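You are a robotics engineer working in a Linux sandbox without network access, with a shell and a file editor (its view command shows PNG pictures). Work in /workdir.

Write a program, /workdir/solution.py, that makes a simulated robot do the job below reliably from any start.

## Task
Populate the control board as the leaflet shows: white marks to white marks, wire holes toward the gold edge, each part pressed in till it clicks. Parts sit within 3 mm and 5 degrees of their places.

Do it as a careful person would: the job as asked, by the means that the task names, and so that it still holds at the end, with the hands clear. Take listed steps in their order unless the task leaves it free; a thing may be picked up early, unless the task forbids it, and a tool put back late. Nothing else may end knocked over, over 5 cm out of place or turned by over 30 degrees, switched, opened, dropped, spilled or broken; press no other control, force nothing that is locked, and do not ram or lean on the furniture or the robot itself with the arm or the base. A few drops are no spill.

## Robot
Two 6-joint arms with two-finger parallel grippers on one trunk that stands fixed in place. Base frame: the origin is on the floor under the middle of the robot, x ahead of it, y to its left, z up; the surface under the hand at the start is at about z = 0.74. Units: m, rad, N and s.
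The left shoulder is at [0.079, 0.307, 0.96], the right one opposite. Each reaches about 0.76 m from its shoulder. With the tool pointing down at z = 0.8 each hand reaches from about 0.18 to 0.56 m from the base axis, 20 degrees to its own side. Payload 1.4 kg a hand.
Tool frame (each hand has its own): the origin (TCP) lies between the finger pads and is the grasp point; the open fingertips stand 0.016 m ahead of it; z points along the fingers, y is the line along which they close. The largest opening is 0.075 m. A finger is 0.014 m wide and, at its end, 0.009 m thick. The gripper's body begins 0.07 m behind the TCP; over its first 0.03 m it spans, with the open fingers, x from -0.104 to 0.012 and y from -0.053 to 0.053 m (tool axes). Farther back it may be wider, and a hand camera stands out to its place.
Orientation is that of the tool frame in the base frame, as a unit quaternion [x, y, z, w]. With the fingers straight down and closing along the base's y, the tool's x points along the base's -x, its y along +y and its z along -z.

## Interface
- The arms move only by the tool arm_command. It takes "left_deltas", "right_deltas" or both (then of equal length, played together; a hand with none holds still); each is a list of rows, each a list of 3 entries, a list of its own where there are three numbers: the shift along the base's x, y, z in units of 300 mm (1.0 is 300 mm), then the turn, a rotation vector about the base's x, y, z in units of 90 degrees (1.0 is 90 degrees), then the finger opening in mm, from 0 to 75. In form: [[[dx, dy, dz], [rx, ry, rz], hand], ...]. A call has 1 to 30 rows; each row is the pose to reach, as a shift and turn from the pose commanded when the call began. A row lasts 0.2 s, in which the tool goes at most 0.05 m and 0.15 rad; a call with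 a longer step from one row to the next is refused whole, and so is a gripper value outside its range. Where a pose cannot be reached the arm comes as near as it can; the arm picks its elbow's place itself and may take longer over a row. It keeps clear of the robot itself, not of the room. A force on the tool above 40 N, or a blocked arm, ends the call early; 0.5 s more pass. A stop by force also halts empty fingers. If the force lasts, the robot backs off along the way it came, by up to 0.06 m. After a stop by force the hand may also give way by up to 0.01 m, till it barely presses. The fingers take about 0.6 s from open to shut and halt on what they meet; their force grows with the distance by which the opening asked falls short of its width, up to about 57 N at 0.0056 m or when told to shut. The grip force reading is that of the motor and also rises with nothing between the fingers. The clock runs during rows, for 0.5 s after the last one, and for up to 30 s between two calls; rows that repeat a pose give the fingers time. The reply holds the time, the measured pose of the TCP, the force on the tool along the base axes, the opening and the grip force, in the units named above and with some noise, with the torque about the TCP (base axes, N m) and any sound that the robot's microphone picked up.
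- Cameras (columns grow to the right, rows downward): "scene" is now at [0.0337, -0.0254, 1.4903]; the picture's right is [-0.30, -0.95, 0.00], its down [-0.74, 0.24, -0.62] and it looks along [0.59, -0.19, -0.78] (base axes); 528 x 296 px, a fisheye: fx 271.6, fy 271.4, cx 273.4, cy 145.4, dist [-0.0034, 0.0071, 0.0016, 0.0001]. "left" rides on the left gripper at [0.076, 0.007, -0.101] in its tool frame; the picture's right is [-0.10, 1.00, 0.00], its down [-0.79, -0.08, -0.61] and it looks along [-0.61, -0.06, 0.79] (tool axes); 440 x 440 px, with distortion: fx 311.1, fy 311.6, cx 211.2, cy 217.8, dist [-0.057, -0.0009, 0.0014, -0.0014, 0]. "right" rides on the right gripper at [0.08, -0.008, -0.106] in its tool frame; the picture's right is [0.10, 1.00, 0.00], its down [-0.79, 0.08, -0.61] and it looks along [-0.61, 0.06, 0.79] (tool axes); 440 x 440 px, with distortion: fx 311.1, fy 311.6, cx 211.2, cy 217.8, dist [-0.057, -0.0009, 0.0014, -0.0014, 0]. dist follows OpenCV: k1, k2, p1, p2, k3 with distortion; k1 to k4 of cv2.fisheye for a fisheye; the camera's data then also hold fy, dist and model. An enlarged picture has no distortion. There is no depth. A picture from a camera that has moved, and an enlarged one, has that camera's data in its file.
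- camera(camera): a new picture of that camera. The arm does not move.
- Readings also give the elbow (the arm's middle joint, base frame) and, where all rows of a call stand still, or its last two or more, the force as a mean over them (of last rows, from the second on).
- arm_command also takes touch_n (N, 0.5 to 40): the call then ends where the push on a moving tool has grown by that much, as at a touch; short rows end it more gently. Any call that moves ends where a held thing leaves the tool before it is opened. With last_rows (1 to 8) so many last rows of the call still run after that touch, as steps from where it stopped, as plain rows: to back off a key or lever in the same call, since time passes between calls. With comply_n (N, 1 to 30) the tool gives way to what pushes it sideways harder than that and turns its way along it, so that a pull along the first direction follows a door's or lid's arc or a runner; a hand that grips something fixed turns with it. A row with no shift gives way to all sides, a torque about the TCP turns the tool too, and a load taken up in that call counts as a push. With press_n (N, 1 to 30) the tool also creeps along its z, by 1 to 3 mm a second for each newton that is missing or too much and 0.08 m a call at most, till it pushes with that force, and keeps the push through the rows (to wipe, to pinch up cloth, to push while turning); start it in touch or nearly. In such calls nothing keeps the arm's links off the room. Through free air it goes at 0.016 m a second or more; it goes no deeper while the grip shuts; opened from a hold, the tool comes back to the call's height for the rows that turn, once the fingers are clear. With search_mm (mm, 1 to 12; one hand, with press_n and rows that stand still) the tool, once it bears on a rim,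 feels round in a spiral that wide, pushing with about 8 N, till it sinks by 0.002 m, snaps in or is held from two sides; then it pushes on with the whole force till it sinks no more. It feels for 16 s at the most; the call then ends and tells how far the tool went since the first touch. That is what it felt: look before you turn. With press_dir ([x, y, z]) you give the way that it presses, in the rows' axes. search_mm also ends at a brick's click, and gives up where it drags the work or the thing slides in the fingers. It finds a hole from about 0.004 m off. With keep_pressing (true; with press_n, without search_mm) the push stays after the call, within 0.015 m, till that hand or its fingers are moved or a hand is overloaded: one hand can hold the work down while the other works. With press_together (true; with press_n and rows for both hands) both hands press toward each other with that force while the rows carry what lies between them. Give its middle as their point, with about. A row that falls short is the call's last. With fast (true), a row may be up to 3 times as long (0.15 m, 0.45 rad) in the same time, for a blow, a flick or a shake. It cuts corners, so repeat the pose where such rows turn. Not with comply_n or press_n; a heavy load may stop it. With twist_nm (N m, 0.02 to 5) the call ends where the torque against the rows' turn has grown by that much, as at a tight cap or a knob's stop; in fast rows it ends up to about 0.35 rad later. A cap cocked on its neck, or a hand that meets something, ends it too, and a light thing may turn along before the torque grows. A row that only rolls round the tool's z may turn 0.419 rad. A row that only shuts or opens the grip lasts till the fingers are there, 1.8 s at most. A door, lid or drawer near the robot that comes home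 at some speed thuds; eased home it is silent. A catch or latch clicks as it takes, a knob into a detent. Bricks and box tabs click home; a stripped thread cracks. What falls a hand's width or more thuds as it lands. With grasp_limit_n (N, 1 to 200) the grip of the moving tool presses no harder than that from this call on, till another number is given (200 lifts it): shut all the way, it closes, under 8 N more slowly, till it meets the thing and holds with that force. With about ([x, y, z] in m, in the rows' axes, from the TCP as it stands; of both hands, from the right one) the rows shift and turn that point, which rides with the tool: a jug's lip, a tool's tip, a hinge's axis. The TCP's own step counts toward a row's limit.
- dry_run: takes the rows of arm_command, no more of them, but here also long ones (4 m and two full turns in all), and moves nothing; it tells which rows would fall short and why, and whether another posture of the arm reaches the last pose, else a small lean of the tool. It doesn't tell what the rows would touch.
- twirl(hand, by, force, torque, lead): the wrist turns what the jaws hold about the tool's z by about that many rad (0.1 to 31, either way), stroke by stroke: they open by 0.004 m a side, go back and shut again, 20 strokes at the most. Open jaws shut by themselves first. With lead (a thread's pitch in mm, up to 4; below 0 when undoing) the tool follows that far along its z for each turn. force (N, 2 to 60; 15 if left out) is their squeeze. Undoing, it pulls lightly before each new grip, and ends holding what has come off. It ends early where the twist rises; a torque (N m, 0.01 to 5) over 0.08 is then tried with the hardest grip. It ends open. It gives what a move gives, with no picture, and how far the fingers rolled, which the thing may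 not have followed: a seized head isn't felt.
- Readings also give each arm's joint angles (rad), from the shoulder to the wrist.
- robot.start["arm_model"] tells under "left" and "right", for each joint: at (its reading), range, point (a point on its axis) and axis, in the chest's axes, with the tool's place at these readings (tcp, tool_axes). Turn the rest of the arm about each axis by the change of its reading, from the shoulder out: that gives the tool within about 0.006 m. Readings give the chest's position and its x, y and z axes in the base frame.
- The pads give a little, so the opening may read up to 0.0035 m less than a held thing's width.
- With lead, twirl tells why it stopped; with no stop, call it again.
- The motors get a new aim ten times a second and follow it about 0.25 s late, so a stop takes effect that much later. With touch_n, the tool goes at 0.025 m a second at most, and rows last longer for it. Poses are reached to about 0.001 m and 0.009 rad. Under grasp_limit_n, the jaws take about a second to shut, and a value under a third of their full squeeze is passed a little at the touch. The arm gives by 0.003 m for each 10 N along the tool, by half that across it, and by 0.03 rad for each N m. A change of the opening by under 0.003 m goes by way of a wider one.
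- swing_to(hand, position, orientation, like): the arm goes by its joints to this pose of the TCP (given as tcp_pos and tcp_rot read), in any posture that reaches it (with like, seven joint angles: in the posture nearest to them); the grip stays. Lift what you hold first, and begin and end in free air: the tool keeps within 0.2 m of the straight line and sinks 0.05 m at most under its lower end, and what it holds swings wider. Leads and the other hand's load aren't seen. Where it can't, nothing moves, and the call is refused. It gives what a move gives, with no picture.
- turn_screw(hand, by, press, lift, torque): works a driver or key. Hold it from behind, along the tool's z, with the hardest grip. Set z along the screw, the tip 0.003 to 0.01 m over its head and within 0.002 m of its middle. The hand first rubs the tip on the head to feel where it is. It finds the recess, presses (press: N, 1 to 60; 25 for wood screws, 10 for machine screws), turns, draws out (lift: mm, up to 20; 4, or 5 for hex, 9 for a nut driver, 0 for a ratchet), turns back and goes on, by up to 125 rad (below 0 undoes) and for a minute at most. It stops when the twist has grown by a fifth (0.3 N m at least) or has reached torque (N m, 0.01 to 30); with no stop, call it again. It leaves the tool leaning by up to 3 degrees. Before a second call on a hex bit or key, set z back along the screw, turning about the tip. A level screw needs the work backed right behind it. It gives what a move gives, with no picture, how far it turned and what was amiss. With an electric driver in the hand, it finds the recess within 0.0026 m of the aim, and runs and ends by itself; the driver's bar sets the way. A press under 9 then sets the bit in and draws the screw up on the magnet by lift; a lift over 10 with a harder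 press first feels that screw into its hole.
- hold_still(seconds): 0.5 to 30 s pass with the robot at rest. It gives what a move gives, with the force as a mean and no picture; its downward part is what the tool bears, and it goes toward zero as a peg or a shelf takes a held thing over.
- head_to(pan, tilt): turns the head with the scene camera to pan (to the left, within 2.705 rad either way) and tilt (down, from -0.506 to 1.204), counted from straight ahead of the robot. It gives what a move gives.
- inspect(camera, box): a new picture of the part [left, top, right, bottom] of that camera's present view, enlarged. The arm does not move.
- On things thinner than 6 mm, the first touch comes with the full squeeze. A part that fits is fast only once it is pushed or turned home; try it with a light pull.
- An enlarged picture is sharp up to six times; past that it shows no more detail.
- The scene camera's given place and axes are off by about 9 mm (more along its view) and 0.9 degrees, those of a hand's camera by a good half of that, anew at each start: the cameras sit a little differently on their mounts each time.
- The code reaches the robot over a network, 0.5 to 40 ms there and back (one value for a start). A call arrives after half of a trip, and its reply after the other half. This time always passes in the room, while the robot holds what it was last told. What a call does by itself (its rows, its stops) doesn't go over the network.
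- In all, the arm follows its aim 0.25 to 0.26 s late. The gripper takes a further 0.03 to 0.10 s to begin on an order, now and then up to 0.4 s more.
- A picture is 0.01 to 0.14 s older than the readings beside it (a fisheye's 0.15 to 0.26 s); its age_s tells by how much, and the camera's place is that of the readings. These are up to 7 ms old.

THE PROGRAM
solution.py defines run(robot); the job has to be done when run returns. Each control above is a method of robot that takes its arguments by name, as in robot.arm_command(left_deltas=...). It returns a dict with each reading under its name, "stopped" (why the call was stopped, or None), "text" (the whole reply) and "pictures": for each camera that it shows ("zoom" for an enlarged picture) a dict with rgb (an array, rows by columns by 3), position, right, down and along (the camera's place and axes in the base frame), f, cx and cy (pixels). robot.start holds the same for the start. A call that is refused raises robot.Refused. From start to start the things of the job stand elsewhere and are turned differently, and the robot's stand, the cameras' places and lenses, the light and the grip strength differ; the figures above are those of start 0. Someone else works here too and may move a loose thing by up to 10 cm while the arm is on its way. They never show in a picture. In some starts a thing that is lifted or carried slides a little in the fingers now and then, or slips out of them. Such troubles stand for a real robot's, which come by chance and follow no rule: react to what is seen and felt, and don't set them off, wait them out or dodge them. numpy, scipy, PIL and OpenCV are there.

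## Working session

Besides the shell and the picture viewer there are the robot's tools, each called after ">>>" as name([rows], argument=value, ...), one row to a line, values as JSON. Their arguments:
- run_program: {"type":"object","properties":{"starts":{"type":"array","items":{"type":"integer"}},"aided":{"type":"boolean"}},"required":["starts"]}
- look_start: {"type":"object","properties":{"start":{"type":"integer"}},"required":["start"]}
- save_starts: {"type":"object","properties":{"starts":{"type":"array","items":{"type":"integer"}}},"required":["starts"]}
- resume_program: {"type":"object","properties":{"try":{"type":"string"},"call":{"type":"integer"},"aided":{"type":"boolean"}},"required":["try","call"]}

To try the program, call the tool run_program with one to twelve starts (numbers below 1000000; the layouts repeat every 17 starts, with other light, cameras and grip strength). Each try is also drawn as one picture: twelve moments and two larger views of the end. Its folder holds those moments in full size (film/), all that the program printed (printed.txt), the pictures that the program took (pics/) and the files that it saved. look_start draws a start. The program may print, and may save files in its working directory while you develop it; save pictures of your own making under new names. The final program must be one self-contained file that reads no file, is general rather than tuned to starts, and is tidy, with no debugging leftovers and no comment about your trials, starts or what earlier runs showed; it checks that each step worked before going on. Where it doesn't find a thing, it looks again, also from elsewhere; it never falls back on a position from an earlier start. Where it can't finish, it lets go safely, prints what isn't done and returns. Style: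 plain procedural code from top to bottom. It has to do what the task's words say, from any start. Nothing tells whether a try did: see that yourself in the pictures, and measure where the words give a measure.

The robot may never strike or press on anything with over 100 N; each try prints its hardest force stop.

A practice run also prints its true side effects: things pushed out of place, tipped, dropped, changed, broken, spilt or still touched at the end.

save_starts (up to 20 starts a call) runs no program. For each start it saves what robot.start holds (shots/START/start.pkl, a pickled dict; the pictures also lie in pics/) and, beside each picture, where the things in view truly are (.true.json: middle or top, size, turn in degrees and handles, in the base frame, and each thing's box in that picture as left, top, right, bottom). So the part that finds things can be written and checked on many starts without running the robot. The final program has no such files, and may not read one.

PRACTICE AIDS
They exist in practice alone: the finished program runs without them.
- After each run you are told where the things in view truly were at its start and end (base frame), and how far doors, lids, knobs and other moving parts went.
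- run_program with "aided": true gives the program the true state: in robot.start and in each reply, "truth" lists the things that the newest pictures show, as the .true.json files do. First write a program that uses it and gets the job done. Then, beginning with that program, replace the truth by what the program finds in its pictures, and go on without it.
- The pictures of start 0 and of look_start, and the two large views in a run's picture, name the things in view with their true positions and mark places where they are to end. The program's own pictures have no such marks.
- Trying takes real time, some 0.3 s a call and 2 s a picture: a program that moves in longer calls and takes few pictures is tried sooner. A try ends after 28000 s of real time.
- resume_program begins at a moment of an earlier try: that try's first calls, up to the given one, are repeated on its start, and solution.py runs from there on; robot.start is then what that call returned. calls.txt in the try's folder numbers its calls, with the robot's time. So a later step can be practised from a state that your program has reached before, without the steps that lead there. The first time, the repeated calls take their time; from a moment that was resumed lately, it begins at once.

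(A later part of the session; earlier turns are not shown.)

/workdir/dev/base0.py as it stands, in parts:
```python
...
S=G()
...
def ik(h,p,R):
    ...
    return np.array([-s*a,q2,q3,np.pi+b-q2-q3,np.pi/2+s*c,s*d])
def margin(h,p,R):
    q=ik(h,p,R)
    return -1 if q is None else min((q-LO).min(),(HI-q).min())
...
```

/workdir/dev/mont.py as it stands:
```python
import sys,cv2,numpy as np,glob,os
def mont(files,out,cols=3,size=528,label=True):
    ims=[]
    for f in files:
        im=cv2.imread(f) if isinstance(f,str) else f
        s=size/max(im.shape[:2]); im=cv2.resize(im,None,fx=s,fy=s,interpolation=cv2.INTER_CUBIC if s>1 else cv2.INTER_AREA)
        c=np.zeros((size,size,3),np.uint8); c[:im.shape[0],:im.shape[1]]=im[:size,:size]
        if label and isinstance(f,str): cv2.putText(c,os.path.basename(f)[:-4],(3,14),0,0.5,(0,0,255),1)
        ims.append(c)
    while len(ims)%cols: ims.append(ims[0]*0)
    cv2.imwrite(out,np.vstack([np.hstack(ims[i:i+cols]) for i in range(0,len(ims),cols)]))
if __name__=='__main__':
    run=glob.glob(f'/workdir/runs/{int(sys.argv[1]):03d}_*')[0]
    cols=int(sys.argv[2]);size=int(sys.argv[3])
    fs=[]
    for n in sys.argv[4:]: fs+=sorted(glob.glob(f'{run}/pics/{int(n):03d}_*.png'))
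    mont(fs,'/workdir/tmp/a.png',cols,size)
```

```bash
cd /workdir; cat > dev/util.py <<'E'
import sys,glob,pickle,json,os
import numpy as np,cv2
from scipy.spatial.transform import Rotation as Rot
sys.path.insert(0,'/workdir/dev')
from mont import mont
np.set_printoptions(precision=4,suppress=True,linewidth=200)
def rv(v): return Rot.from_rotvec(v).as_matrix()
def lg(R): return Rot.from_matrix(R).as_rotvec()
def load(run):
    """log entries; picture entries get 'pic' (with file) and 'r' (last readings)"""
    d=glob.glob('/workdir/runs/'+run)[0]
    L=pickle.load(open(d+'/log.pkl','rb'))
    fs=[f for f in sorted(glob.glob(d+'/pics/*.png'),key=lambda f:int(os.path.basename(f).split('_')[0])) if not os.path.basename(f).startswith('000_')]
    i=0;r=L['start']
    for e in L['log']:
        if 'left_tcp_pos' in e: r=e
        e['r']=r
        for c,p in e['pics'].items():
            e['pic']=dict(p,file=fs[i]);i+=1
    assert i==len(fs),(i,len(fs))
    return L
def img(p): return cv2.imread(p['file'])
def camof(p): return np.array([p['right'],p['down'],p['along']]).T,np.array(p['position'])
E
python3 - <<'E'
exec(open('/workdir/dev/util.py').read())
L=load('007_start15')
print(sum(e['real'] for e in L['log'] if e['name']=='inspect'),sum(e['real'] for e in L['log'] if e['name']!='inspect'))
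P=[e['pic'] for e in L['log'] if e['tag']=='cal' and 'pic' in e]
print(P[0], [e['taken'] for e in L['log'] if 'taken' in e][:5])
mont([p['file'] for p in P[::8]],'/workdir/tmp/a.png',4,390)
E
```

```text
80.2099449634552 100.80240511894226
{'position': array([ 0.3352, -0.0133,  0.9428]), 'right': array([ 0.2254,  0.9629, -0.148 ]), 'down': array([ 0.7356, -0.0687,  0.6739]), 'along': array([ 0.6388, -0.2608, -0.7238]), 'f': 546.3, 'cx': 221.3, 'cy': 400.2, 'age_s': 0.052, 'file': '/workdir/runs/007_start15/pics/010_zoom.png'} ['']
```

View /workdir/tmp/a.png

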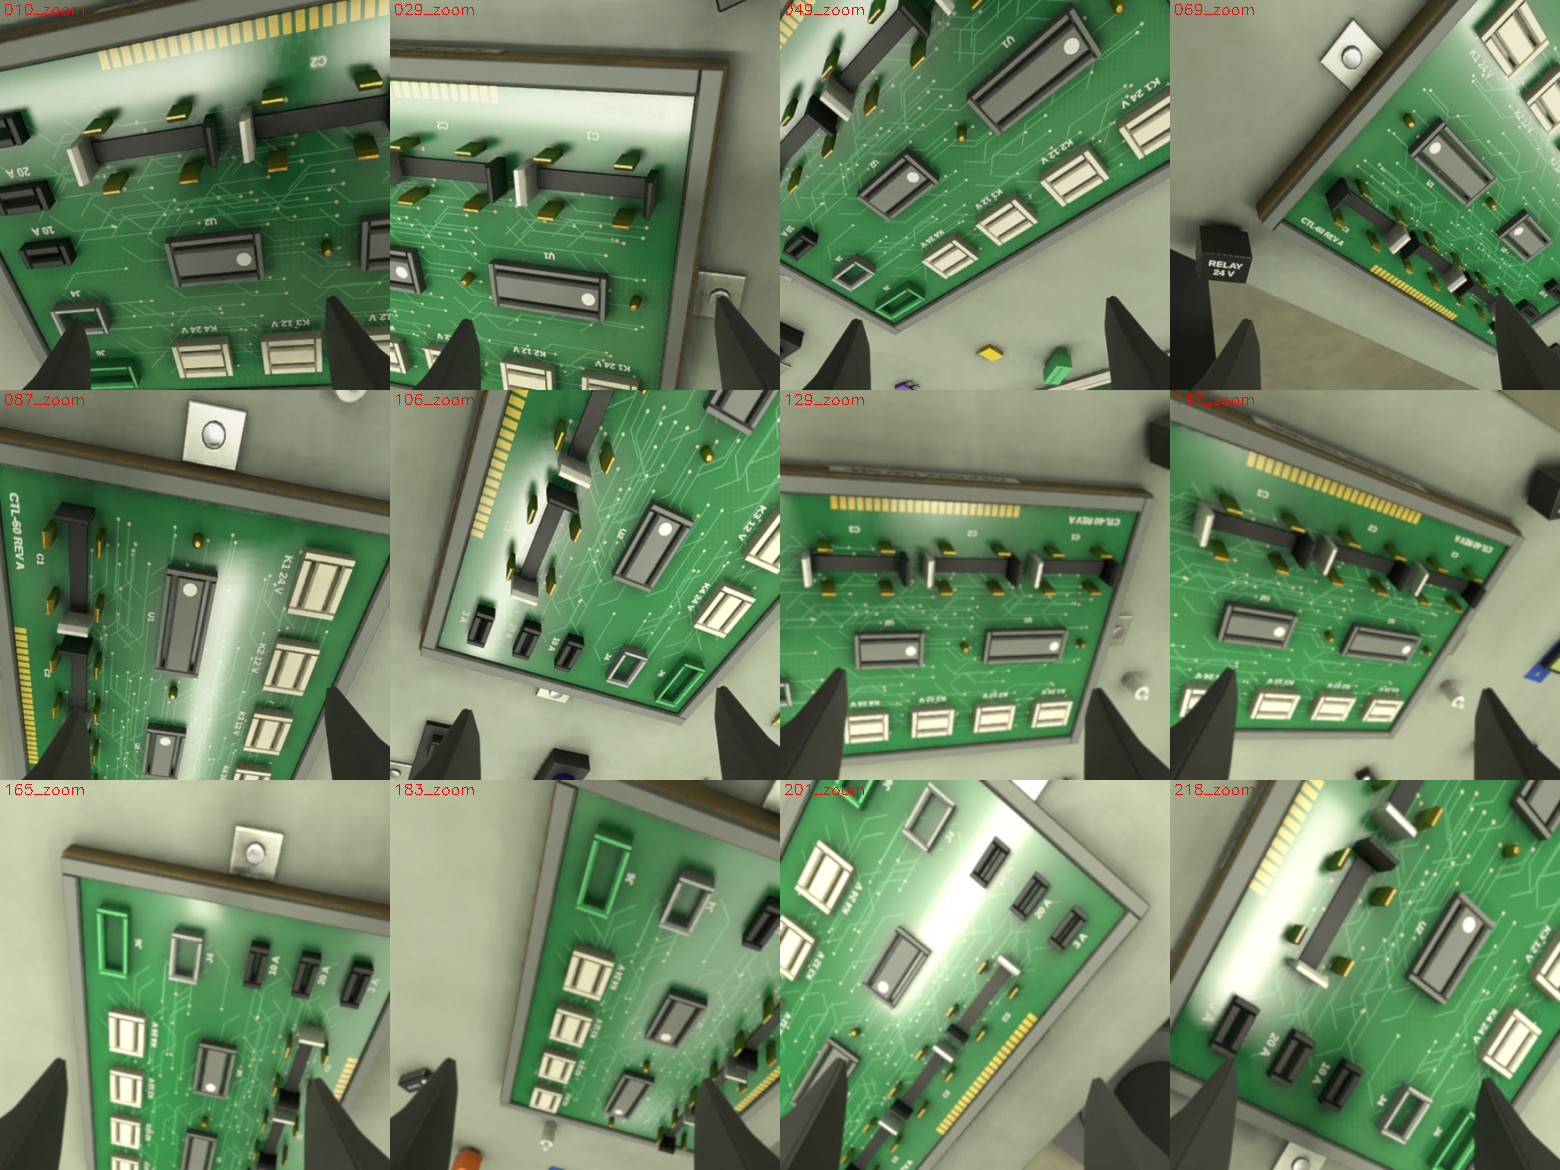

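```bash
cd /workdir; cat > dev/map1.py <<'E'
exec(open('/workdir/dev/util.py').read())
from scipy.optimize import least_squares
RES=0.00025;NX,NY=800,1120   # rows: x from +0.1 down; cols: y from +0.14 to -0.14
def K(p): return np.array([[p['f'],0,p['cx']],[0,p['f'],p['cy']],[0,0,1.]])
def Hmat(p,R,t,z=0,res=RES):
    A=np.array([[0,-res,0.1-t[0]],[-res,0,0.14-t[1]],[0,0,z-t[2]]])
    return K(p)@R.T@A
def rect(im,p,R,t,z=0,res=RES):
    return cv2.warpPerspective(im,Hmat(p,R,t,z,res),(int(0.28/res),int(0.2/res)),flags=cv2.INTER_CUBIC|cv2.WARP_INVERSE_MAP)
def proj(p,R,t,P):
    d=(P-t)@R
    return d[:,:2]/d[:,2:]*p['f']+[p['cx'],p['cy']]
def toplane(p,R,t,uv,z=0):
    d=np.c_[(uv-[p['cx'],p['cy']])/p['f'],np.ones(len(uv))]@R.T
    return t+d*((z-t[2])/d[:,2:])
def boardpos(L):
    c=[t['centre'] for t in L['start']['truth'] if 'capacitor' in t['name']]
    return np.array([c[0][0]-0.04,max(a[1] for a in c)+0.23,0.756])
E
python3 - <<'E'
exec(open('/workdir/dev/map1.py').read())
L=load('005_start5');p=[e['pic'] for e in L['log'] if e['name']=='inspect'][0]
R,t=camof(p);cv2.imwrite('/workdir/tmp/a.png',rect(img(p),p,R,t-boardpos(L)))
E
```

```text
(no output)
```

View /workdir/tmp/a.png

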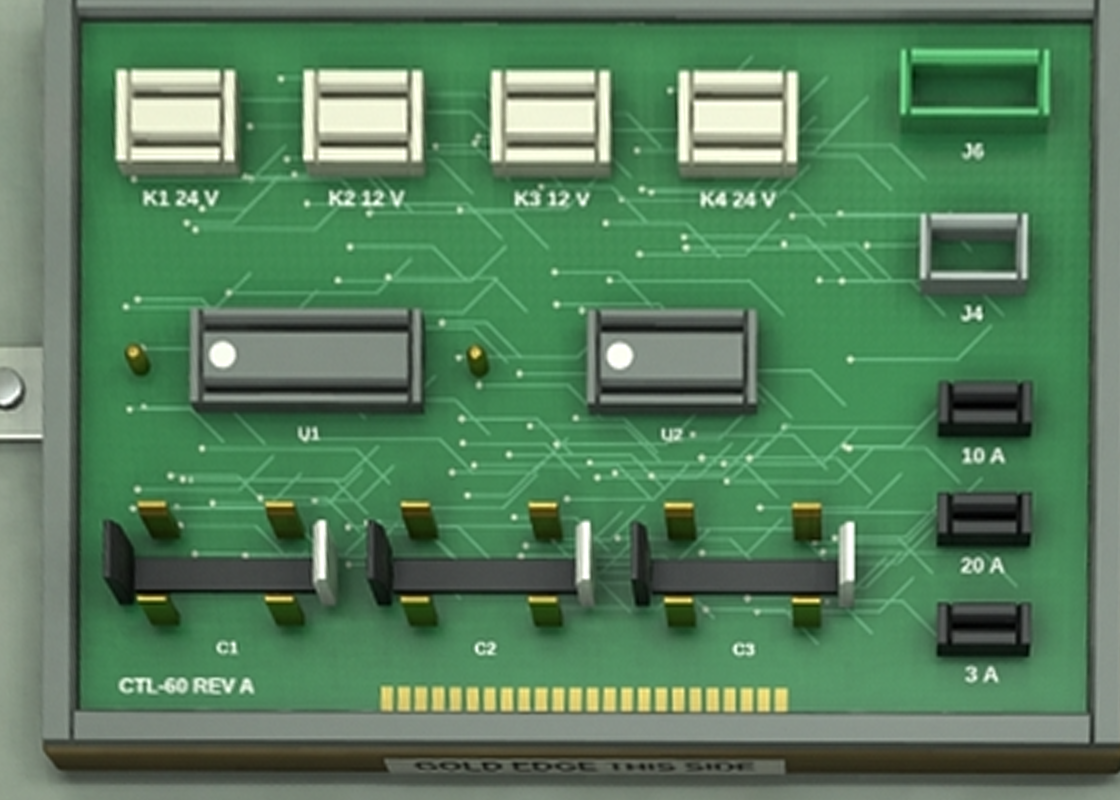

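```bash
cd /workdir; cat >> dev/map1.py <<'E'
def blobs(ortho,thr=4.0):
    """round bright dots in a 0.25 mm/px top view -> plane coordinates"""
    g=ortho[...,2].astype(np.float32)
    s=cv2.GaussianBlur(g,(0,0),2.4)
    xx=cv2.Sobel(s,-1,2,0,ksize=3)/4;yy=cv2.Sobel(s,-1,0,2,ksize=3)/4;xy=cv2.Sobel(s,-1,1,1,ksize=3)/4
    lam=(-(xx+yy)/2-np.sqrt(((xx-yy)/2)**2+xy**2))*2.4**2
    f=ortho.astype(np.float32)
    green=cv2.blur(((f[...,1]>f[...,2]*1.06+3)&(f[...,1]>f[...,0]*1.06)).astype(np.float32),(21,21))
    pk=(lam==cv2.dilate(lam,np.ones((5,5))))&(lam>thr)&(green>0.55)
    pk[:2]=pk[-2:]=0;pk[:,:2]=pk[:,-2:]=0
    i,j=np.nonzero(pk)
    di=(lam[i-1,j]-lam[i+1,j])/(2*(lam[i-1,j]+lam[i+1,j]-2*lam[i,j]))
    dj=(lam[i,j-1]-lam[i,j+1])/(2*(lam[i,j-1]+lam[i,j+1]-2*lam[i,j]))
    return np.c_[0.1-(i+di)*RES,0.14-(j+dj)*RES,0*i],lam[i,j]
from scipy.spatial import cKDTree
def solve(p,R,t,P,uv,R0,t0,sr=0.06,st=0.02,it=5):
    for _ in range(it):
        d=(P-t)@R;z=d[:,2]
        r=(d[:,:2]/z[:,None]*p['f']+[p['cx'],p['cy']]-uv)
        A=np.zeros((len(P),2,3));A[:,0,0]=A[:,1,1]=p['f']/z;A[:,:,2]=-d[:,:2]/z[:,None]**2*p['f']
        A=A@R.T
        J=np.concatenate([np.cross(A,(P-t)[:,None,:]),-A],2).reshape(-1,6)
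        w=np.repeat(1/(1+(r**2).sum(1)/1.0),2)/0.5**2
        pr=np.r_[lg(R@R0.T),t-t0];W=np.diag(1/np.array([sr]*3+[st]*3)**2)
        H=J.T@(J*w[:,None])+W
        x=-np.linalg.solve(H,J.T@(w*r.ravel())+W@pr)
        R=rv(x[:3])@R;t=t+x[3:]
    return R,t,np.linalg.inv(H)
def register(im,p,R0,t0,V,rng=0.035):
    B,s=blobs(rect(im,p,R0,t0))
    B=B[np.argsort(-s)[:150]]
    if len(B)<6: return None
    uv=proj(p,R0,t0,B)
    tree=cKDTree(V[:,:2]);hyp=[]
    for b in B[:40]:
        near=B[np.linalg.norm(B-b,axis=1)<0.03]-b
        if len(near)<6: continue
        c=V[np.linalg.norm(V-b,axis=1)<rng]
        if not len(c): continue
        for a in np.radians([-6,-3,0,3,6]):
          for sc in (0.93,1,1.07):
            Q=c[:,None,:2]+(near@rv([0,0,a]).T*sc)[None,:,:2]
            d,ix=tree.query(Q,distance_upper_bound=0.0015)
            score=np.exp(-(d/0.001)**2).sum(1);k=score.argmax()
            ok=d[k]<1
            hyp.append((score[k],V[ix[k][ok]],proj(p,R0,t0,(near+b)[ok])))
    best=None
    for sc,P,u in sorted(hyp,key=lambda h:-h[0])[:12]:
        R,t=R0,t0
        for tol in (0.002,0.0015,0.001,0.0006):
            if len(P)<3: break
            R,t,C=solve(p,R,t,P,u,R0,t0)
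            d,ix=tree.query(toplane(p,R,t,uv)[:,:2],distance_upper_bound=tol);ok=d<1
            P,u=V[ix[ok]],uv[ok]
        if best is None or len(P)>best[0]: best=(len(P),R,t)
    if best is None: return None
    return best
E
cat > dev/map2.py <<'E'
exec(open('/workdir/dev/map1.py').read())
L=load('005_start5');p=[e['pic'] for e in L['log'] if e['name']=='inspect'][0]
R,t=camof(p);t=t-boardpos(L)+[-0.007,0.0065,0]
V,s=blobs(rect(img(p),p,R,t));print(len(V))
out=[]
for st in (15,6,10,13):
    L=load(f'007_start{st}');B=boardpos(L)
    for e in L['log']:
        if e['tag']=='cal' and 'pic' in e:
            p=e['pic'];R0,t0=camof(p);t0=t0-B
            b=register(img(p),p,R0,t0,V)
            out.append(dict(st=st,e=e,B=B,n=0 if b is None else b[0],R=None if b is None else b[1],t=None if b is None else b[2]))
    print(st,[o['n'] for o in out if o['st']==st],flush=True)
pickle.dump((V,out),open('/workdir/tmp/reg0.pkl','wb'))
E
time python3 dev/map2.py
```

```text
439
15 [110, 110, 139, 121, 90, 127, 138, 110, 104, 132, 130, 121, 120, 131, 121, 121, 123, 125, 131, 126, 121, 138, 102, 123, 117, 115, 113, 107, 135, 121, 112, 107, 126, 122, 122, 110, 119, 105, 108, 122, 112, 124, 120, 104, 125, 78, 121, 130, 126, 114, 123, 93, 122, 94, 119, 118, 117, 121, 123, 124, 123, 123, 120, 114, 113, 117, 109, 117, 118, 124, 120, 110, 96, 124, 116, 112, 116, 124, 106, 102, 107, 115, 129, 119, 116, 126, 88, 116, 108, 105]
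6 [124, 108, 88, 104, 136, 99, 104, 87, 87, 115, 72, 103, 87, 118, 51, 118, 126, 102, 110, 130, 135, 66, 117, 121, 121, 52, 68, 96, 112, 111, 116, 113, 121, 128, 123, 94, 130, 107, 100, 105, 96, 100, 68, 121, 101, 117, 95, 104, 124, 119, 120, 131, 118, 97, 129, 113, 125, 131, 119, 124, 104, 127, 123, 125, 121, 125, 119, 129, 131, 100, 108, 127, 126, 97, 127, 132, 110, 123, 126, 119, 109, 132, 107, 114, 120, 124, 111, 135, 123, 116]
10 [111, 127, 118, 122, 119, 117, 96, 101, 127, 123, 129, 119, 126, 102, 114, 114, 137, 122, 104, 123, 122, 116, 121, 123, 133, 121, 114, 130, 113, 89, 104, 117, 121, 137, 126, 128, 125, 123, 108, 131, 114, 115, 115, 134, 120, 136, 129, 121, 138, 131, 121, 113, 130, 135, 126, 98, 131, 108, 115, 124, 118, 135, 120, 104, 123, 115, 132, 133, 116, 110, 132, 126, 119, 112, 134, 131, 120, 124, 104, 128, 111, 127, 126, 122, 121, 121, 129, 121, 124, 132]
13 [104, 114, 124, 79, 105, 107, 96, 110, 91, 115, 119, 46, 106, 126, 97, 132, 134, 84, 119, 124, 70, 78, 115, 114, 118, 123, 104, 120, 119, 128, 114, 116, 110, 118, 106, 70, 118, 113, 123, 131, 122, 94, 103, 99, 108, 130, 103, 141, 92, 115, 119, 114, 121, 127, 132, 123, 130, 123, 119, 139, 106, 114, 129, 99, 105, 131, 135, 105, 128, 119, 116, 86, 134, 114, 122, 139, 131, 131, 123, 107, 131, 77, 127, 118, 137, 110, 112, 134, 115, 118]
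real	2m57.169s
user	2m54.981s
sys	0m7.511s
```

```bash
cd /workdir; cat > dev/map3.py <<'E'
exec(open('/workdir/dev/map1.py').read())
V,out=pickle.load(open('/workdir/tmp/reg0.pkl','rb'))
for o in out:
    p=o['e']['pic'];B,s=blobs(rect(img(p),p,o['R'],o['t']),3.0)
    ok=(np.abs(B[:,0])<0.086)&(np.abs(B[:,1])<0.126)
    o['uv']=proj(p,o['R'],o['t'],B[ok]);o['s']=s[ok]
# cluster
acc=np.zeros((NX,NY),np.float32)
for o in out:
    B=toplane(o['e']['pic'],o['R'],o['t'],o['uv'])
    np.add.at(acc,(np.round((0.1-B[:,0])/RES).astype(int),np.round((0.14-B[:,1])/RES).astype(int)),1)
acc=cv2.GaussianBlur(acc,(0,0),1.0)*2*np.pi
i,j=np.nonzero((acc==cv2.dilate(acc,np.ones((5,5))))&(acc>25))
V=np.c_[0.1-i*RES,0.14-j*RES,0*i];print(len(V))
good=np.ones(len(V),bool)
for it in range(40):
    tree=cKDTree(V[:,:2]);D=[[] for _ in V];seen=np.zeros(len(V));res=[]
    for o in out:
        p=o['e']['pic'];R0,t0=camof(p);t0=t0-o['B']
        d,ix=tree.query(toplane(p,o['R'],o['t'],o['uv'])[:,:2],distance_upper_bound=0.0006);ok=d<1
        k=ok.copy();k[ok]=good[ix[ok]]
        o['R'],o['t'],o['C']=solve(p,o['R'],o['t'],V[ix[k]],o['uv'][k],R0,t0,it=2);o['n']=k.sum()
        res.append(proj(p,o['R'],o['t'],V[ix[k]])-o['uv'][k])
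        B=toplane(p,o['R'],o['t'],o['uv'][ok])
        for a,b,s in zip(ix[ok],B,o['s'][ok]): D[a].append(np.r_[b,s])
        u=proj(p,o['R'],o['t'],V);seen+=((u>0)&(u<440)).all(1)
    D=[np.array(d) if len(d) else np.zeros((1,4)) for d in D]
    Vn=np.array([np.median(d[:,:3],0) if it<5 else d[:,:3].mean(0) for d in D])
    V=V+(Vn-V)*(1.6 if it>=5 else 1)*(np.linalg.norm(Vn-V,axis=1)<0.001)[:,None]
    sd=np.array([np.linalg.norm(d[:,:2].std(0)) for d in D]);rate=np.array([len(d) for d in D])/np.maximum(seen,1);S=np.array([np.median(d[:,3]) for d in D])
    good=(sd<(0.00025 if it<3 else 0.00016))&(rate>0.45)
    if it%8==0 or it==39: print(it,good.sum(),np.concatenate(res).std(0),np.median(sd[good]))
pickle.dump((V[good],S[good],sd[good],out),open('/workdir/tmp/reg1.pkl','wb'))
st=[]
for o in out[::2]:
    p=o['e']['pic'];a=rect(img(p),p,o['R'],o['t']);st.append(a)
M=np.zeros((NX,NY,3),np.uint8)
for r in range(0,NX,20):
    a=np.array([s[r:r+20] for s in st]).astype(np.float32);a[a.sum(-1)==0]=np.nan
    M[r:r+20]=np.nan_to_num(np.nanmedian(a,0))
cv2.imwrite('/workdir/tmp/mosaic.png',M)
for v,s in zip(V[good],S[good]): cv2.circle(M,(int((0.14-v[1])/RES),int((0.1-v[0])/RES)),6,(0,0,255) if s>8 else (255,0,0),1)
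cv2.imwrite('/workdir/tmp/a.png',M)
E
time python3 dev/map3.py 2>&1 | grep -v Warn
```

```text
554
0 350 [0.2872 0.2768] 0.0001446287831786304
8 239 [0.1526 0.1448] 0.00010825542673621443
16 232 [0.1489 0.1404] 0.00010628769623531184
24 231 [0.149  0.1405] 0.00010613207822778382
32 231 [0.149  0.1405] 0.00010621315933308158
39 231 [0.149  0.1405] 0.00010629281670196116
real	2m20.389s
user	2m16.949s
sys	0m12.632s
```

View /workdir/tmp/a.png

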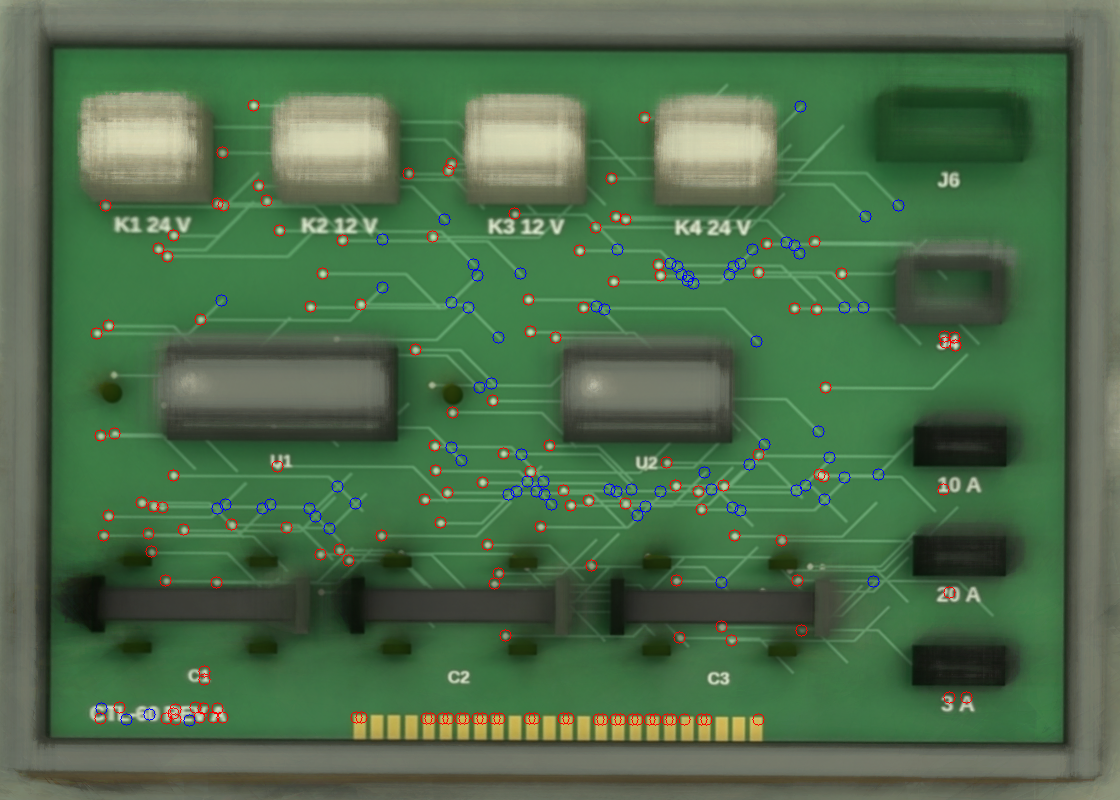

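```bash
cd /workdir; cat > dev/cal1.py <<'E'
exec(open('/workdir/dev/map1.py').read())
V,S_,sd,out=pickle.load(open('/workdir/tmp/reg1.pkl','rb'))
SIDE={'left':1,'right':-1}
def rx(a): return rv([a,0,0])
def ry(a): return rv([0,a,0])
def rz(a): return rv([0,0,a])
def fk(h,q,full=False):
    s=SIDE[h];R=rz(-s*q[0]);p=np.array([0.06,0.3*s,0.96]);P=[p];A=[np.array([0,0,-s])]
    p=p+R@[0.02,0,0];P.append(p);A.append(R[:,1]);R=R@ry(q[1])
    p=p+R@[0,0,0.264];P.append(p);A.append(R[:,1]);R=R@ry(q[2]-np.pi/2)
    p=p+R@[0.245,0,0.06];P.append(p);A.append(R[:,1]);R=R@ry(q[3]-np.pi/2)
    p=p+R@[0,0,-0.074];P.append(p);A.append(s*R[:,0]);R=R@rx(s*(q[4]-np.pi/2))
    P.append(p);A.append(s*R[:,2]);R=R@rz(s*q[5])@np.diag([-1.,1,-1])
    p=p+R@[0.044,0,0.1663]
    return (p,R,np.array(P),np.array(A)) if full else (p,R)
def grav(h,q):
    p,R,P,A=fk(h,q,True)
    ms=[(1.2,(P[1]+P[2])/2,2),(0.95,(P[2]+P[3])/2,3),(0.45,P[4],4),(0.4,P[4]+R@[0,0,0.03],5),(0.7,p+R@[-0.03,0,-0.09],6)]
    return np.array([sum(A[j]@np.cross(c-P[j],[0,0,-9.81*m]) for m,c,k in ms if k>j) for j in range(6)])
D={}
for st in (15,6,10,13):
  for h in SIDE:
    rows=[];prev=None
    for o in out:
        if o['st']!=st or o['e']['args']['camera']!=h: continue
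        r=o['e']['r'];q=np.delete(r[h+'_joint angles'],2);Rc,tc=camof(o['e']['pic'])
        p,R=fk(h,q)
        rows.append(dict(q=q,dq=q-(prev if prev is not None else q),R=o['R'],t=o['t'],B=o['B'],mR=R.T@Rc,mt=R.T@(tc-p),g=grav(h,q),C=o['C'],Rc=Rc,tc=tc,e=o['e']));prev=q
    D[st,h]=rows
if __name__=='__main__':
  for k,rows in D.items():
    mt=np.array([r['mt'] for r in rows]);er=np.degrees([lg(r['R']@r['Rc'].T) for r in rows]);et=np.array([r['t']+r['B']-r['tc'] for r in rows])*1e3
    print(k,'mount',mt.mean(0),mt.std(0)*1e3,'rot err',er.mean(0).round(1),er.std(0).round(1),'pos',et.mean(0).round(1),et.std(0).round(1))
  print(np.sqrt(np.median([np.diag(r['C']) for r in rows],0))*1e3)
  for mode in ('off','off+grav','off+grav+sign','off+grav+sign+dir'):
   for (st,h),rows in D.items():
    mR=Rot.from_matrix([r['mR'] for r in rows]).mean().as_matrix();mt=np.mean([r['mt'] for r in rows],0)
    def f(x,raw=False):
        res=[]
        for r in rows:
            dq=x[:6].copy()
            if 'grav' in mode: dq+=x[17:23]*r['g']
            if 'sign' in mode: dq+=x[23:29]*np.tanh(r['g']/0.05)
            if 'dir' in mode: dq+=x[29:35]*np.tanh(r['dq']/0.03)
            p,R=fk(h,r['q']+dq);Rc=R@rv(x[6:9])@mR;tc=p+R@(mt+x[9:12])
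            W=rz(x[15]);res.append(np.r_[lg(W@r['R']@Rc.T)/0.003,(W@r['t']*(1+x[16])+r['B']+x[12:15]-tc)/0.001])
        res=np.array(res)
        return res*[0.172,0.172,0.172,1,1,1] if raw else np.r_[res.ravel(),x/0.05]
    x=least_squares(f,np.zeros(35),max_nfev=6).x
    print(mode,st,h,'res',f(x,True).std(0).round(2),'dq',np.degrees(x[:6]).round(1),'m',np.degrees(x[6:9]).round(1),(x[9:15]*1e3).round(1),np.degrees(x[15]).round(2),x[16].round(4))
    if 'dir' in mode: print('      grav',np.degrees(x[17:23]).round(2),'sign',np.degrees(x[23:29]).round(2),'dir',np.degrees(x[29:35]).round(2))
E
time python3 dev/cal1.py
```

```text
(15, 'left') mount [ 0.0795  0.0075 -0.1055] [0.8856 0.8747 0.7102] rot err [0.8 0.1 1.9] [0.3 0.6 0.2] pos [-4.4  4.5  5.6] [3.8 6.7 2.9]
(15, 'right') mount [ 0.0794 -0.0079 -0.1069] [0.6627 0.6698 0.692 ] rot err [ 1.5 -3.3  0.3] [0.4 0.6 0.2] pos [-10.5   2.6   7.7] [2.8 2.6 3.1]
(6, 'left') mount [ 0.0791  0.0081 -0.1055] [0.8928 1.1402 0.5005] rot err [-1.4 -3.5  3. ] [1.5 0.8 0.4] pos [-13.8  -2.8  -2. ] [5.2 4.6 4.7]
(6, 'right') mount [ 0.0793 -0.0075 -0.1068] [0.7998 0.5843 0.7744] rot err [-0.7 -2.6  2.3] [0.3 0.5 0.3] pos [  1.8   7.5 -12.7] [4.  4.6 3.5]
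(10, 'left') mount [ 0.0801  0.0077 -0.1056] [0.9496 0.8919 0.6172] rot err [2.5 2.5 3.4] [0.7 1.4 0.3] pos [5.  3.6 7.1] [5.3 5.1 4.8]
(10, 'right') mount [ 0.0795 -0.0078 -0.1071] [0.6649 0.5995 0.615 ] rot err [ 1.1  1.  -0.5] [0.5 0.4 0.3] pos [ 1.  -2.7 -4.6] [1.8 1.7 3.1]
(13, 'left') mount [ 0.0805  0.0084 -0.1046] [0.7671 0.8405 0.7083] rot err [ 3.6 -1.1 -3.5] [0.6 0.4 0.6] pos [ 8.7 -7.9  5.2] [ 7.2 11.5  6.6]
(13, 'right') mount [ 0.0793 -0.0076 -0.1067] [0.697  0.7129 0.5489] rot err [-1.5 -0.8  2.5] [0.6 0.7 0.2] pos [ 3.   0.5 -7.9] [3.4 4.6 2.5]
[0.8681 1.0226 0.3882 0.2051 0.1794 0.1844]
off 15 left res [0.22 0.11 0.17 0.68 0.74 1.3 ] dq [-0.   0.4  0.6 -0.5  0.8  0.9] m [-0.2  0.2 -0.9] [ 5.2 -4.7 -5.8 -1.6 -2.1 -3.2] 0.05 -0.0103
off 15 right res [0.16 0.1  0.15 0.6  0.65 0.99] dq [-0.1  0.   0.7 -4.3  0.5 -0.4] m [-0.4  0.1 -0.4] [ 0.2  0.4 -6.4 14.9 -1.1 -4.9] 0.37 -0.0117
off 6 left res [0.22 0.22 0.23 0.76 0.77 0.84] dq [ 0.2 -0.4  0.7 -4.3  0.6  1.7] m [-0.7  0.3 -1.7] [-0.3 -5.3  1.1 14.2 -3.2 -1.6] 0.07 -0.0113
off 6 right res [0.12 0.12 0.16 0.74 0.62 0.75] dq [ 0.   0.4  0.1 -1.2  1.9 -1.5] m [-0.  -0.2 -1.5] [-5.8 -1.7 12.4  5.8 -5.3 -1.8] 0.2 -0.0093
off 10 left res [0.16 0.21 0.15 0.45 0.71 0.62] dq [ 0.2 -0.1  0.7  3.1  1.5  2.1] m [ 0.3 -0.3 -2.1] [  1.6  -3.7  -4.7 -15.5  -1.3   1.3] 0.46 -0.0125
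off 10 right res [0.1  0.12 0.15 0.6  0.75 0.94] dq [-0.5  0.6  0.2 -0.6 -1.8  0. ] m [ 0.4 -0.5  0. ] [-2.9  0.2  7.5  0.7  4.  -4.6] 0.39 -0.0145
off 13 left res [0.19 0.18 0.17 0.59 0.75 0.57] dq [ 0.6  0.   0.2  0.5  3.7 -1.4] m [0.6 0.3 1.3] [-11.4   6.9  -0.3  -3.3   7.   -0.7] 0.51 -0.0099
off 13 right res [0.14 0.12 0.17 0.74 0.66 0.95] dq [-0.1  0.8 -0.4  0.3  0.6 -1.6] m [ 0.5  0.2 -1.6] [-4.2 -2.6  7.   1.4 -2.5 -0.2] 0.23 -0.0116
off+grav 15 left res [0.18 0.11 0.17 0.59 0.71 1.31] dq [-0.  -0.8  0.5  0.1  0.8  0.9] m [-0.2  0.2 -0.9] [ 5.  -4.8 -5.5 -2.6 -1.4  1.5] 0.09 -0.0122
off+grav 15 right res [0.14 0.08 0.15 0.53 0.63 0.95] dq [-0.1 -0.8 -0.1 -4.   0.5 -0.4] m [-0.4  0.1 -0.4] [ 0.2  0.4 -6.2 14.4 -1.3 -2.2] 0.35 -0.0121
off+grav 6 left res [0.19 0.14 0.23 0.68 0.74 0.83] dq [ 0.2 -0.7  0.7 -3.8  0.6  1.7] m [-0.7  0.3 -1.7] [-0.3 -5.3  2.3 14.4 -3.4 -0.8] 0.05 -0.0117
off+grav 6 right res [0.09 0.08 0.16 0.72 0.6  0.69] dq [ 0.1 -0.2 -0.8 -1.1  1.9 -1.5] m [-0.  -0.2 -1.5] [-6.  -1.7 13.4  5.3 -5.7 -0.9] 0.17 -0.0118
off+grav 10 left res [0.13 0.11 0.14 0.44 0.65 0.61] dq [ 0.2 -0.6 -0.3  3.5  1.5  2.1] m [ 0.3 -0.2 -2.1] [  1.3  -3.7  -3.3 -15.4  -1.2   2.4] 0.45 -0.0148
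off+grav 10 right res [0.09 0.09 0.14 0.57 0.72 0.86] dq [-0.5 -0.4 -0.4 -0.3 -1.8  0. ] m [ 0.4 -0.4  0. ] [-3.   0.3  8.1 -0.1  3.4 -1.9] 0.38 -0.0166
off+grav 13 left res [0.16 0.1  0.17 0.47 0.78 0.55] dq [ 0.6 -0.7  0.3  1.1  3.7 -1.4] m [0.6 0.2 1.3] [-11.4   6.9   0.4  -3.3   7.1   1.5] 0.5 -0.0103
off+grav 13 right res [0.12 0.08 0.17 0.72 0.67 0.98] dq [-0.1  0.2 -1.5  0.4  0.6 -1.6] m [ 0.5  0.2 -1.6] [-4.4 -2.7  7.7  1.1 -2.9  1.1] 0.23 -0.0134
off+grav+sign 15 left res [0.18 0.11 0.17 0.59 0.71 1.3 ] dq [-0.  -0.4  0.2  0.1  0.8  0.9] m [-0.2  0.2 -0.9] [ 5.  -4.8 -5.5 -2.5 -1.4  1.3] 0.09 -0.0122
off+grav+sign 15 right res [0.14 0.08 0.15 0.53 0.63 0.94] dq [-0.1 -0.4 -0.  -3.9  0.5 -0.4] m [-0.4  0.1 -0.4] [ 0.2  0.4 -6.3 14.4 -1.3 -2. ] 0.35 -0.0119
off+grav+sign 6 left res [0.19 0.14 0.22 0.68 0.74 0.84] dq [ 0.2 -0.4  0.3 -3.8  0.6  1.7] m [-0.7  0.3 -1.7] [-0.3 -5.3  2.3 14.4 -3.4 -0.9] 0.04 -0.0117
off+grav+sign 6 right res [0.09 0.07 0.16 0.72 0.58 0.69] dq [ 0.1 -0.1 -0.4 -1.1  1.9 -1.5] m [-0.  -0.2 -1.5] [-6.  -1.7 13.4  5.3 -5.7 -0.9] 0.16 -0.0118
off+grav+sign 10 left res [0.11 0.08 0.14 0.45 0.65 0.65] dq [ 0.2 -0.2 -0.1  3.3  1.5  2.1] m [ 0.3 -0.3 -2.1] [  1.3  -3.7  -3.2 -15.4  -1.2   1.6] 0.45 -0.0151
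off+grav+sign 10 right res [0.09 0.08 0.14 0.57 0.73 0.87] dq [-0.5 -0.2 -0.2 -0.3 -1.8  0. ] m [ 0.4 -0.4  0. ] [-3.   0.3  8.1 -0.1  3.4 -1.9] 0.38 -0.0166
off+grav+sign 13 left res [0.15 0.1  0.17 0.5  0.76 0.54] dq [ 0.6 -0.3  0.1  1.   3.7 -1.4] m [0.6 0.3 1.3] [-11.4   6.9   0.5  -3.2   7.1   1.1] 0.49 -0.0106
off+grav+sign 13 right res [0.12 0.07 0.17 0.71 0.68 0.96] dq [-0.1  0.1 -0.8  0.4  0.6 -1.6] m [ 0.5  0.2 -1.6] [-4.3 -2.7  7.7  1.1 -2.9  1.2] 0.23 -0.0133
off+grav+sign+dir 15 left res [0.18 0.11 0.14 0.54 0.58 1.28] dq [-0.  -0.3  0.1  0.2  0.8  0.9] m [-0.2  0.2 -0.9] [ 4.6 -4.8 -5.8 -2.5 -1.4  2.8] 0.08 -0.0159
      grav [ 0.    0.06 -0.01  0.4  -0.23  0.09] sign [ 0.   -0.34  0.11  0.05 -0.06 -0.07] dir [-0.09 -0.03 -0.04 -0.02 -0.06 -0.06]
off+grav+sign+dir 15 right res [0.13 0.08 0.12 0.5  0.55 0.9 ] dq [-0.1 -0.4 -0.1 -4.   0.5 -0.4] m [-0.4  0.1 -0.4] [-0.   0.4 -6.6 14.5 -1.3 -1.8] 0.34 -0.0133
      grav [ 0.    0.06  0.12  0.39 -0.27  0.16] sign [-0.   -0.37 -0.06 -0.02  0.03 -0.07] dir [-0.07 -0.07 -0.05 -0.01 -0.01 -0.03]
off+grav+sign+dir 6 left res [0.19 0.14 0.18 0.63 0.62 0.83] dq [ 0.2 -0.3  0.2 -3.7  0.6  1.7] m [-0.7  0.2 -1.7] [-0.5 -5.3  2.1 14.8 -3.8  0.1] 0.04 -0.0131
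      grav [-0.    0.04 -0.05  0.59 -0.17  0.8 ] sign [ 0.   -0.34  0.2   0.03 -0.03  0.03] dir [-0.13 -0.02  0.02  0.02 -0.04 -0.03]
off+grav+sign+dir 6 right res [0.08 0.06 0.11 0.53 0.48 0.63] dq [ 0.1 -0.1 -0.6 -1.   1.9 -1.5] m [-0.  -0.2 -1.5] [-6.2 -1.7 13.3  5.6 -5.3 -0.1] 0.16 -0.0153
      grav [0.   0.05 0.21 0.23 0.04 0.15] sign [-0.   -0.13 -0.61  0.05  0.08 -0.04] dir [-0.12 -0.03  0.03  0.   -0.04 -0.05]
off+grav+sign+dir 10 left res [0.1  0.08 0.11 0.38 0.48 0.65] dq [ 0.2 -0.2 -0.1  3.4  1.5  2.1] m [ 0.3 -0.3 -2.1] [  1.1  -3.6  -3.7 -15.3  -1.3   2.2] 0.45 -0.0161
      grav [ 0.    0.02  0.13  0.13  0.18 -0.6 ] sign [-0.   -0.16 -0.1   0.17  0.02  0.11] dir [-0.08 -0.04 -0.04 -0.03 -0.04 -0.04]
off+grav+sign+dir 10 right res [0.08 0.08 0.11 0.38 0.54 0.85] dq [-0.4 -0.  -0.6 -0.2 -1.8  0. ] m [ 0.4 -0.5  0. ] [-3.5  0.1  7.9  0.6  3.7 -1.6] 0.37 -0.0199
      grav [ 0.    0.05  0.22  0.22 -0.19 -0.09] sign [ 0.   -0.01 -0.64 -0.01  0.09  0.02] dir [-0.12  0.01  0.04  0.   -0.04 -0.03]
off+grav+sign+dir 13 left res [0.16 0.08 0.11 0.41 0.59 0.47] dq [ 0.6 -0.3 -0.   1.1  3.7 -1.4] m [0.6 0.2 1.3] [-11.6   6.8   0.1  -2.9   6.7   2.4] 0.49 -0.0126
      grav [ 0.    0.06 -0.06  0.37 -0.22  0.65] sign [-0.   -0.31 -0.03  0.1  -0.02 -0.01] dir [-0.13 -0.06 -0.01 -0.01 -0.05 -0.03]
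off+grav+sign+dir 13 right res [0.11 0.06 0.13 0.59 0.6  0.8 ] dq [-0.1 -0.1 -1.1  0.6  0.6 -1.6] m [ 0.5  0.2 -1.6] [-4.8 -2.7  7.5  1.1 -2.7  2.5] 0.2 -0.0172
      grav [ 0.    0.07  0.3   0.18 -0.27  1.12] sign [-0.   -0.06 -1.13  0.01  0.12 -0.13] dir [-0.1  -0.08  0.01  0.   -0.05 -0.04]
real	2m1.225s
user	2m5.388s
sys	0m0.188s
```

```bash
cd /workdir; cat > dev/fric1.py <<'E'
exec(open('/workdir/dev/cal1.py').read().split("if __name__")[0])
src=open('/workdir/dev/base0.py').read();exec(src[src.index('def ik('):src.index('def margin')])
for (st,h),rows in D.items():
    E=[];T=[];dq=[];G=[]
    for r in rows[1:]:
        e=r['e']['r'];qc=ik(h,*e['cmd'][h]);p,R,P,A=fk(h,r['q'],True)
        J=np.r_[np.cross(A,p-P).T,A.T]
        E.append(qc-r['q']);T.append(J.T@np.r_[e[h+'_ft_force'],e[h+'_ft_torque']]);dq.append(r['dq']);G.append(r['g'])
    E,T,dq,G=map(np.array,(E,T,dq,G))
    print(st,h)
    o=[]
    for j in range(6):
        A=np.c_[E[:,j],np.ones(len(E))];c=np.linalg.lstsq(A,T[:,j],rcond=None)[0]
        big=np.abs(dq[:,j])>0.1
        A2=np.c_[np.sign(dq[big,j]),np.ones(big.sum())];c2=np.linalg.lstsq(A2,E[big,j],rcond=None)[0]
        o.append('k %.0f c %.2f r %.2f|db %.1f o %.1f r %.1f'%(c[0],c[1],(T[:,j]-A@c).std(),c2[0]*1e3,c2[1]*1e3,(E[big,j]-A2@c2).std()*1e3))
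    print('  ','\n   '.join('   '.join(o[i:i+3]) for i in (0,3)))
E
python3 dev/fric1.py; python3 - <<'E'
exec(open('/workdir/dev/util.py').read())
M=cv2.imread('/workdir/tmp/mosaic.png').astype(float);g=M[...,1]-M[...,2]
def edge(prof,rev):
    if rev: return len(prof)-1-edge(prof[::-1],0)
    d=np.diff(prof);k=d.argmax();w=d[k-2:k+3];return (w*np.arange(k-2,k+3)).sum()/w.sum()+0.5
for c in (100,300,820,1030): print('col',c,edge(g[30:70,c-15:c+15].mean(1),0)+30,edge(g[725:760,c-15:c+15].mean(1),1)+725)
for r in (70,250,480,690): print('row',r,edge(g[r-10:r+10,35:70].mean(0),0)+35,edge(g[r-10:r+10,1045:1085].mean(0),1)+1045)
E
```

```text
15 left
   k 3 c 0.00 r 0.30|db 3.1 o 1.3 r 3.1   k 11 c 0.12 r 0.37|db 4.5 o -8.4 r 12.4   k -1 c -0.12 r 0.84|db -3.3 o 38.4 r 19.0
   k 2 c -0.04 r 0.70|db -1.4 o -32.1 r 7.5   k 0 c -0.01 r 0.10|db 5.3 o -0.1 r 3.6   k -3 c 0.01 r 0.11|db 6.2 o 2.0 r 3.7
15 right
   k -9 c 0.03 r 0.28|db 2.0 o 1.3 r 3.1   k 14 c 0.04 r 0.34|db 11.8 o -0.5 r 8.1   k -20 c -0.10 r 0.77|db 4.8 o -2.4 r 17.6
   k 8 c -0.06 r 0.62|db 5.3 o 3.0 r 14.7   k -7 c 0.01 r 0.09|db 5.5 o 1.6 r 4.0   k 3 c -0.01 r 0.09|db 3.6 o 0.7 r 3.5
6 left
   k -17 c 0.05 r 0.22|db 2.9 o 3.6 r 3.5   k 7 c -0.01 r 0.22|db 8.5 o -1.1 r 7.3   k -15 c -0.10 r 0.69|db 3.0 o -1.1 r 13.8
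   k -4 c -0.04 r 0.49|db 0.3 o 3.2 r 14.5   k 0 c 0.00 r 0.10|db 3.6 o -0.8 r 3.4   k -2 c 0.01 r 0.08|db 5.0 o 3.6 r 7.9
6 right
   k -15 c 0.05 r 0.33|db 2.3 o 1.6 r 1.8   k 11 c 0.09 r 0.39|db 11.9 o -2.1 r 7.8   k -8 c -0.08 r 0.94|db 1.6 o 6.0 r 19.1
   k 9 c -0.04 r 0.76|db 4.1 o -5.7 r 13.5   k 1 c -0.00 r 0.10|db 4.4 o 1.5 r 2.9   k 1 c 0.01 r 0.11|db 6.4 o 1.1 r 2.8
10 left
   k 11 c -0.05 r 0.30|db 2.6 o 0.3 r 2.9   k 9 c 0.16 r 0.31|db 10.8 o -11.7 r 7.1   k -9 c 0.02 r 0.71|db 1.9 o 6.6 r 23.4
   k 7 c -0.03 r 0.55|db 3.1 o 1.4 r 19.4   k -0 c 0.01 r 0.09|db 4.5 o 1.2 r 3.8   k -0 c -0.00 r 0.08|db 6.0 o 1.0 r 3.3
10 right
   k -40 c 0.06 r 0.27|db 1.6 o 1.8 r 2.5   k 13 c -0.01 r 0.35|db 15.1 o 2.0 r 9.4   k -26 c -0.65 r 0.68|db 13.2 o -21.9 r 16.0
   k 23 c -0.43 r 0.64|db 6.1 o 16.2 r 11.3   k -0 c 0.02 r 0.09|db 6.2 o 0.9 r 3.4   k -0 c -0.02 r 0.10|db 5.2 o 3.4 r 3.2
13 left
   k -40 c 0.13 r 0.26|db 2.4 o 1.9 r 2.5   k 10 c 0.14 r 0.26|db 9.5 o -1.3 r 7.5   k -21 c -0.19 r 0.66|db 2.1 o -9.0 r 14.8
   k 8 c -0.12 r 0.51|db 1.2 o 11.5 r 10.9   k 1 c -0.02 r 0.12|db 4.1 o 0.4 r 3.5   k 0 c 0.00 r 0.09|db 5.3 o 1.6 r 3.8
13 right
   k -3 c -0.00 r 0.29|db 1.9 o -1.5 r 3.2   k 18 c 0.29 r 0.38|db 11.2 o -2.5 r 9.6   k -6 c 0.12 r 0.94|db 7.1 o -9.5 r 27.6
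   k -0 c 0.11 r 0.76|db 5.0 o 6.1 r 23.1   k -2 c 0.01 r 0.11|db 4.4 o -0.6 r 2.8   k -1 c 0.02 r 0.11|db 5.9 o 0.2 r 3.1
col 100 49.32446808510639 737.2687747035573
col 300 49.615121951219514 739.0868005738881
col 820 52.49322799097065 741.7950138504156
col 1030 53.45908183632734 741.002467917078
row 70 53.462025316455694 1065.7388059701493
row 250 51.235729386892174 1064.6296296296296
row 480 51.43012422360248 1063.5507131537242
row 690 49.79032258064516 1062.5146082337317
```

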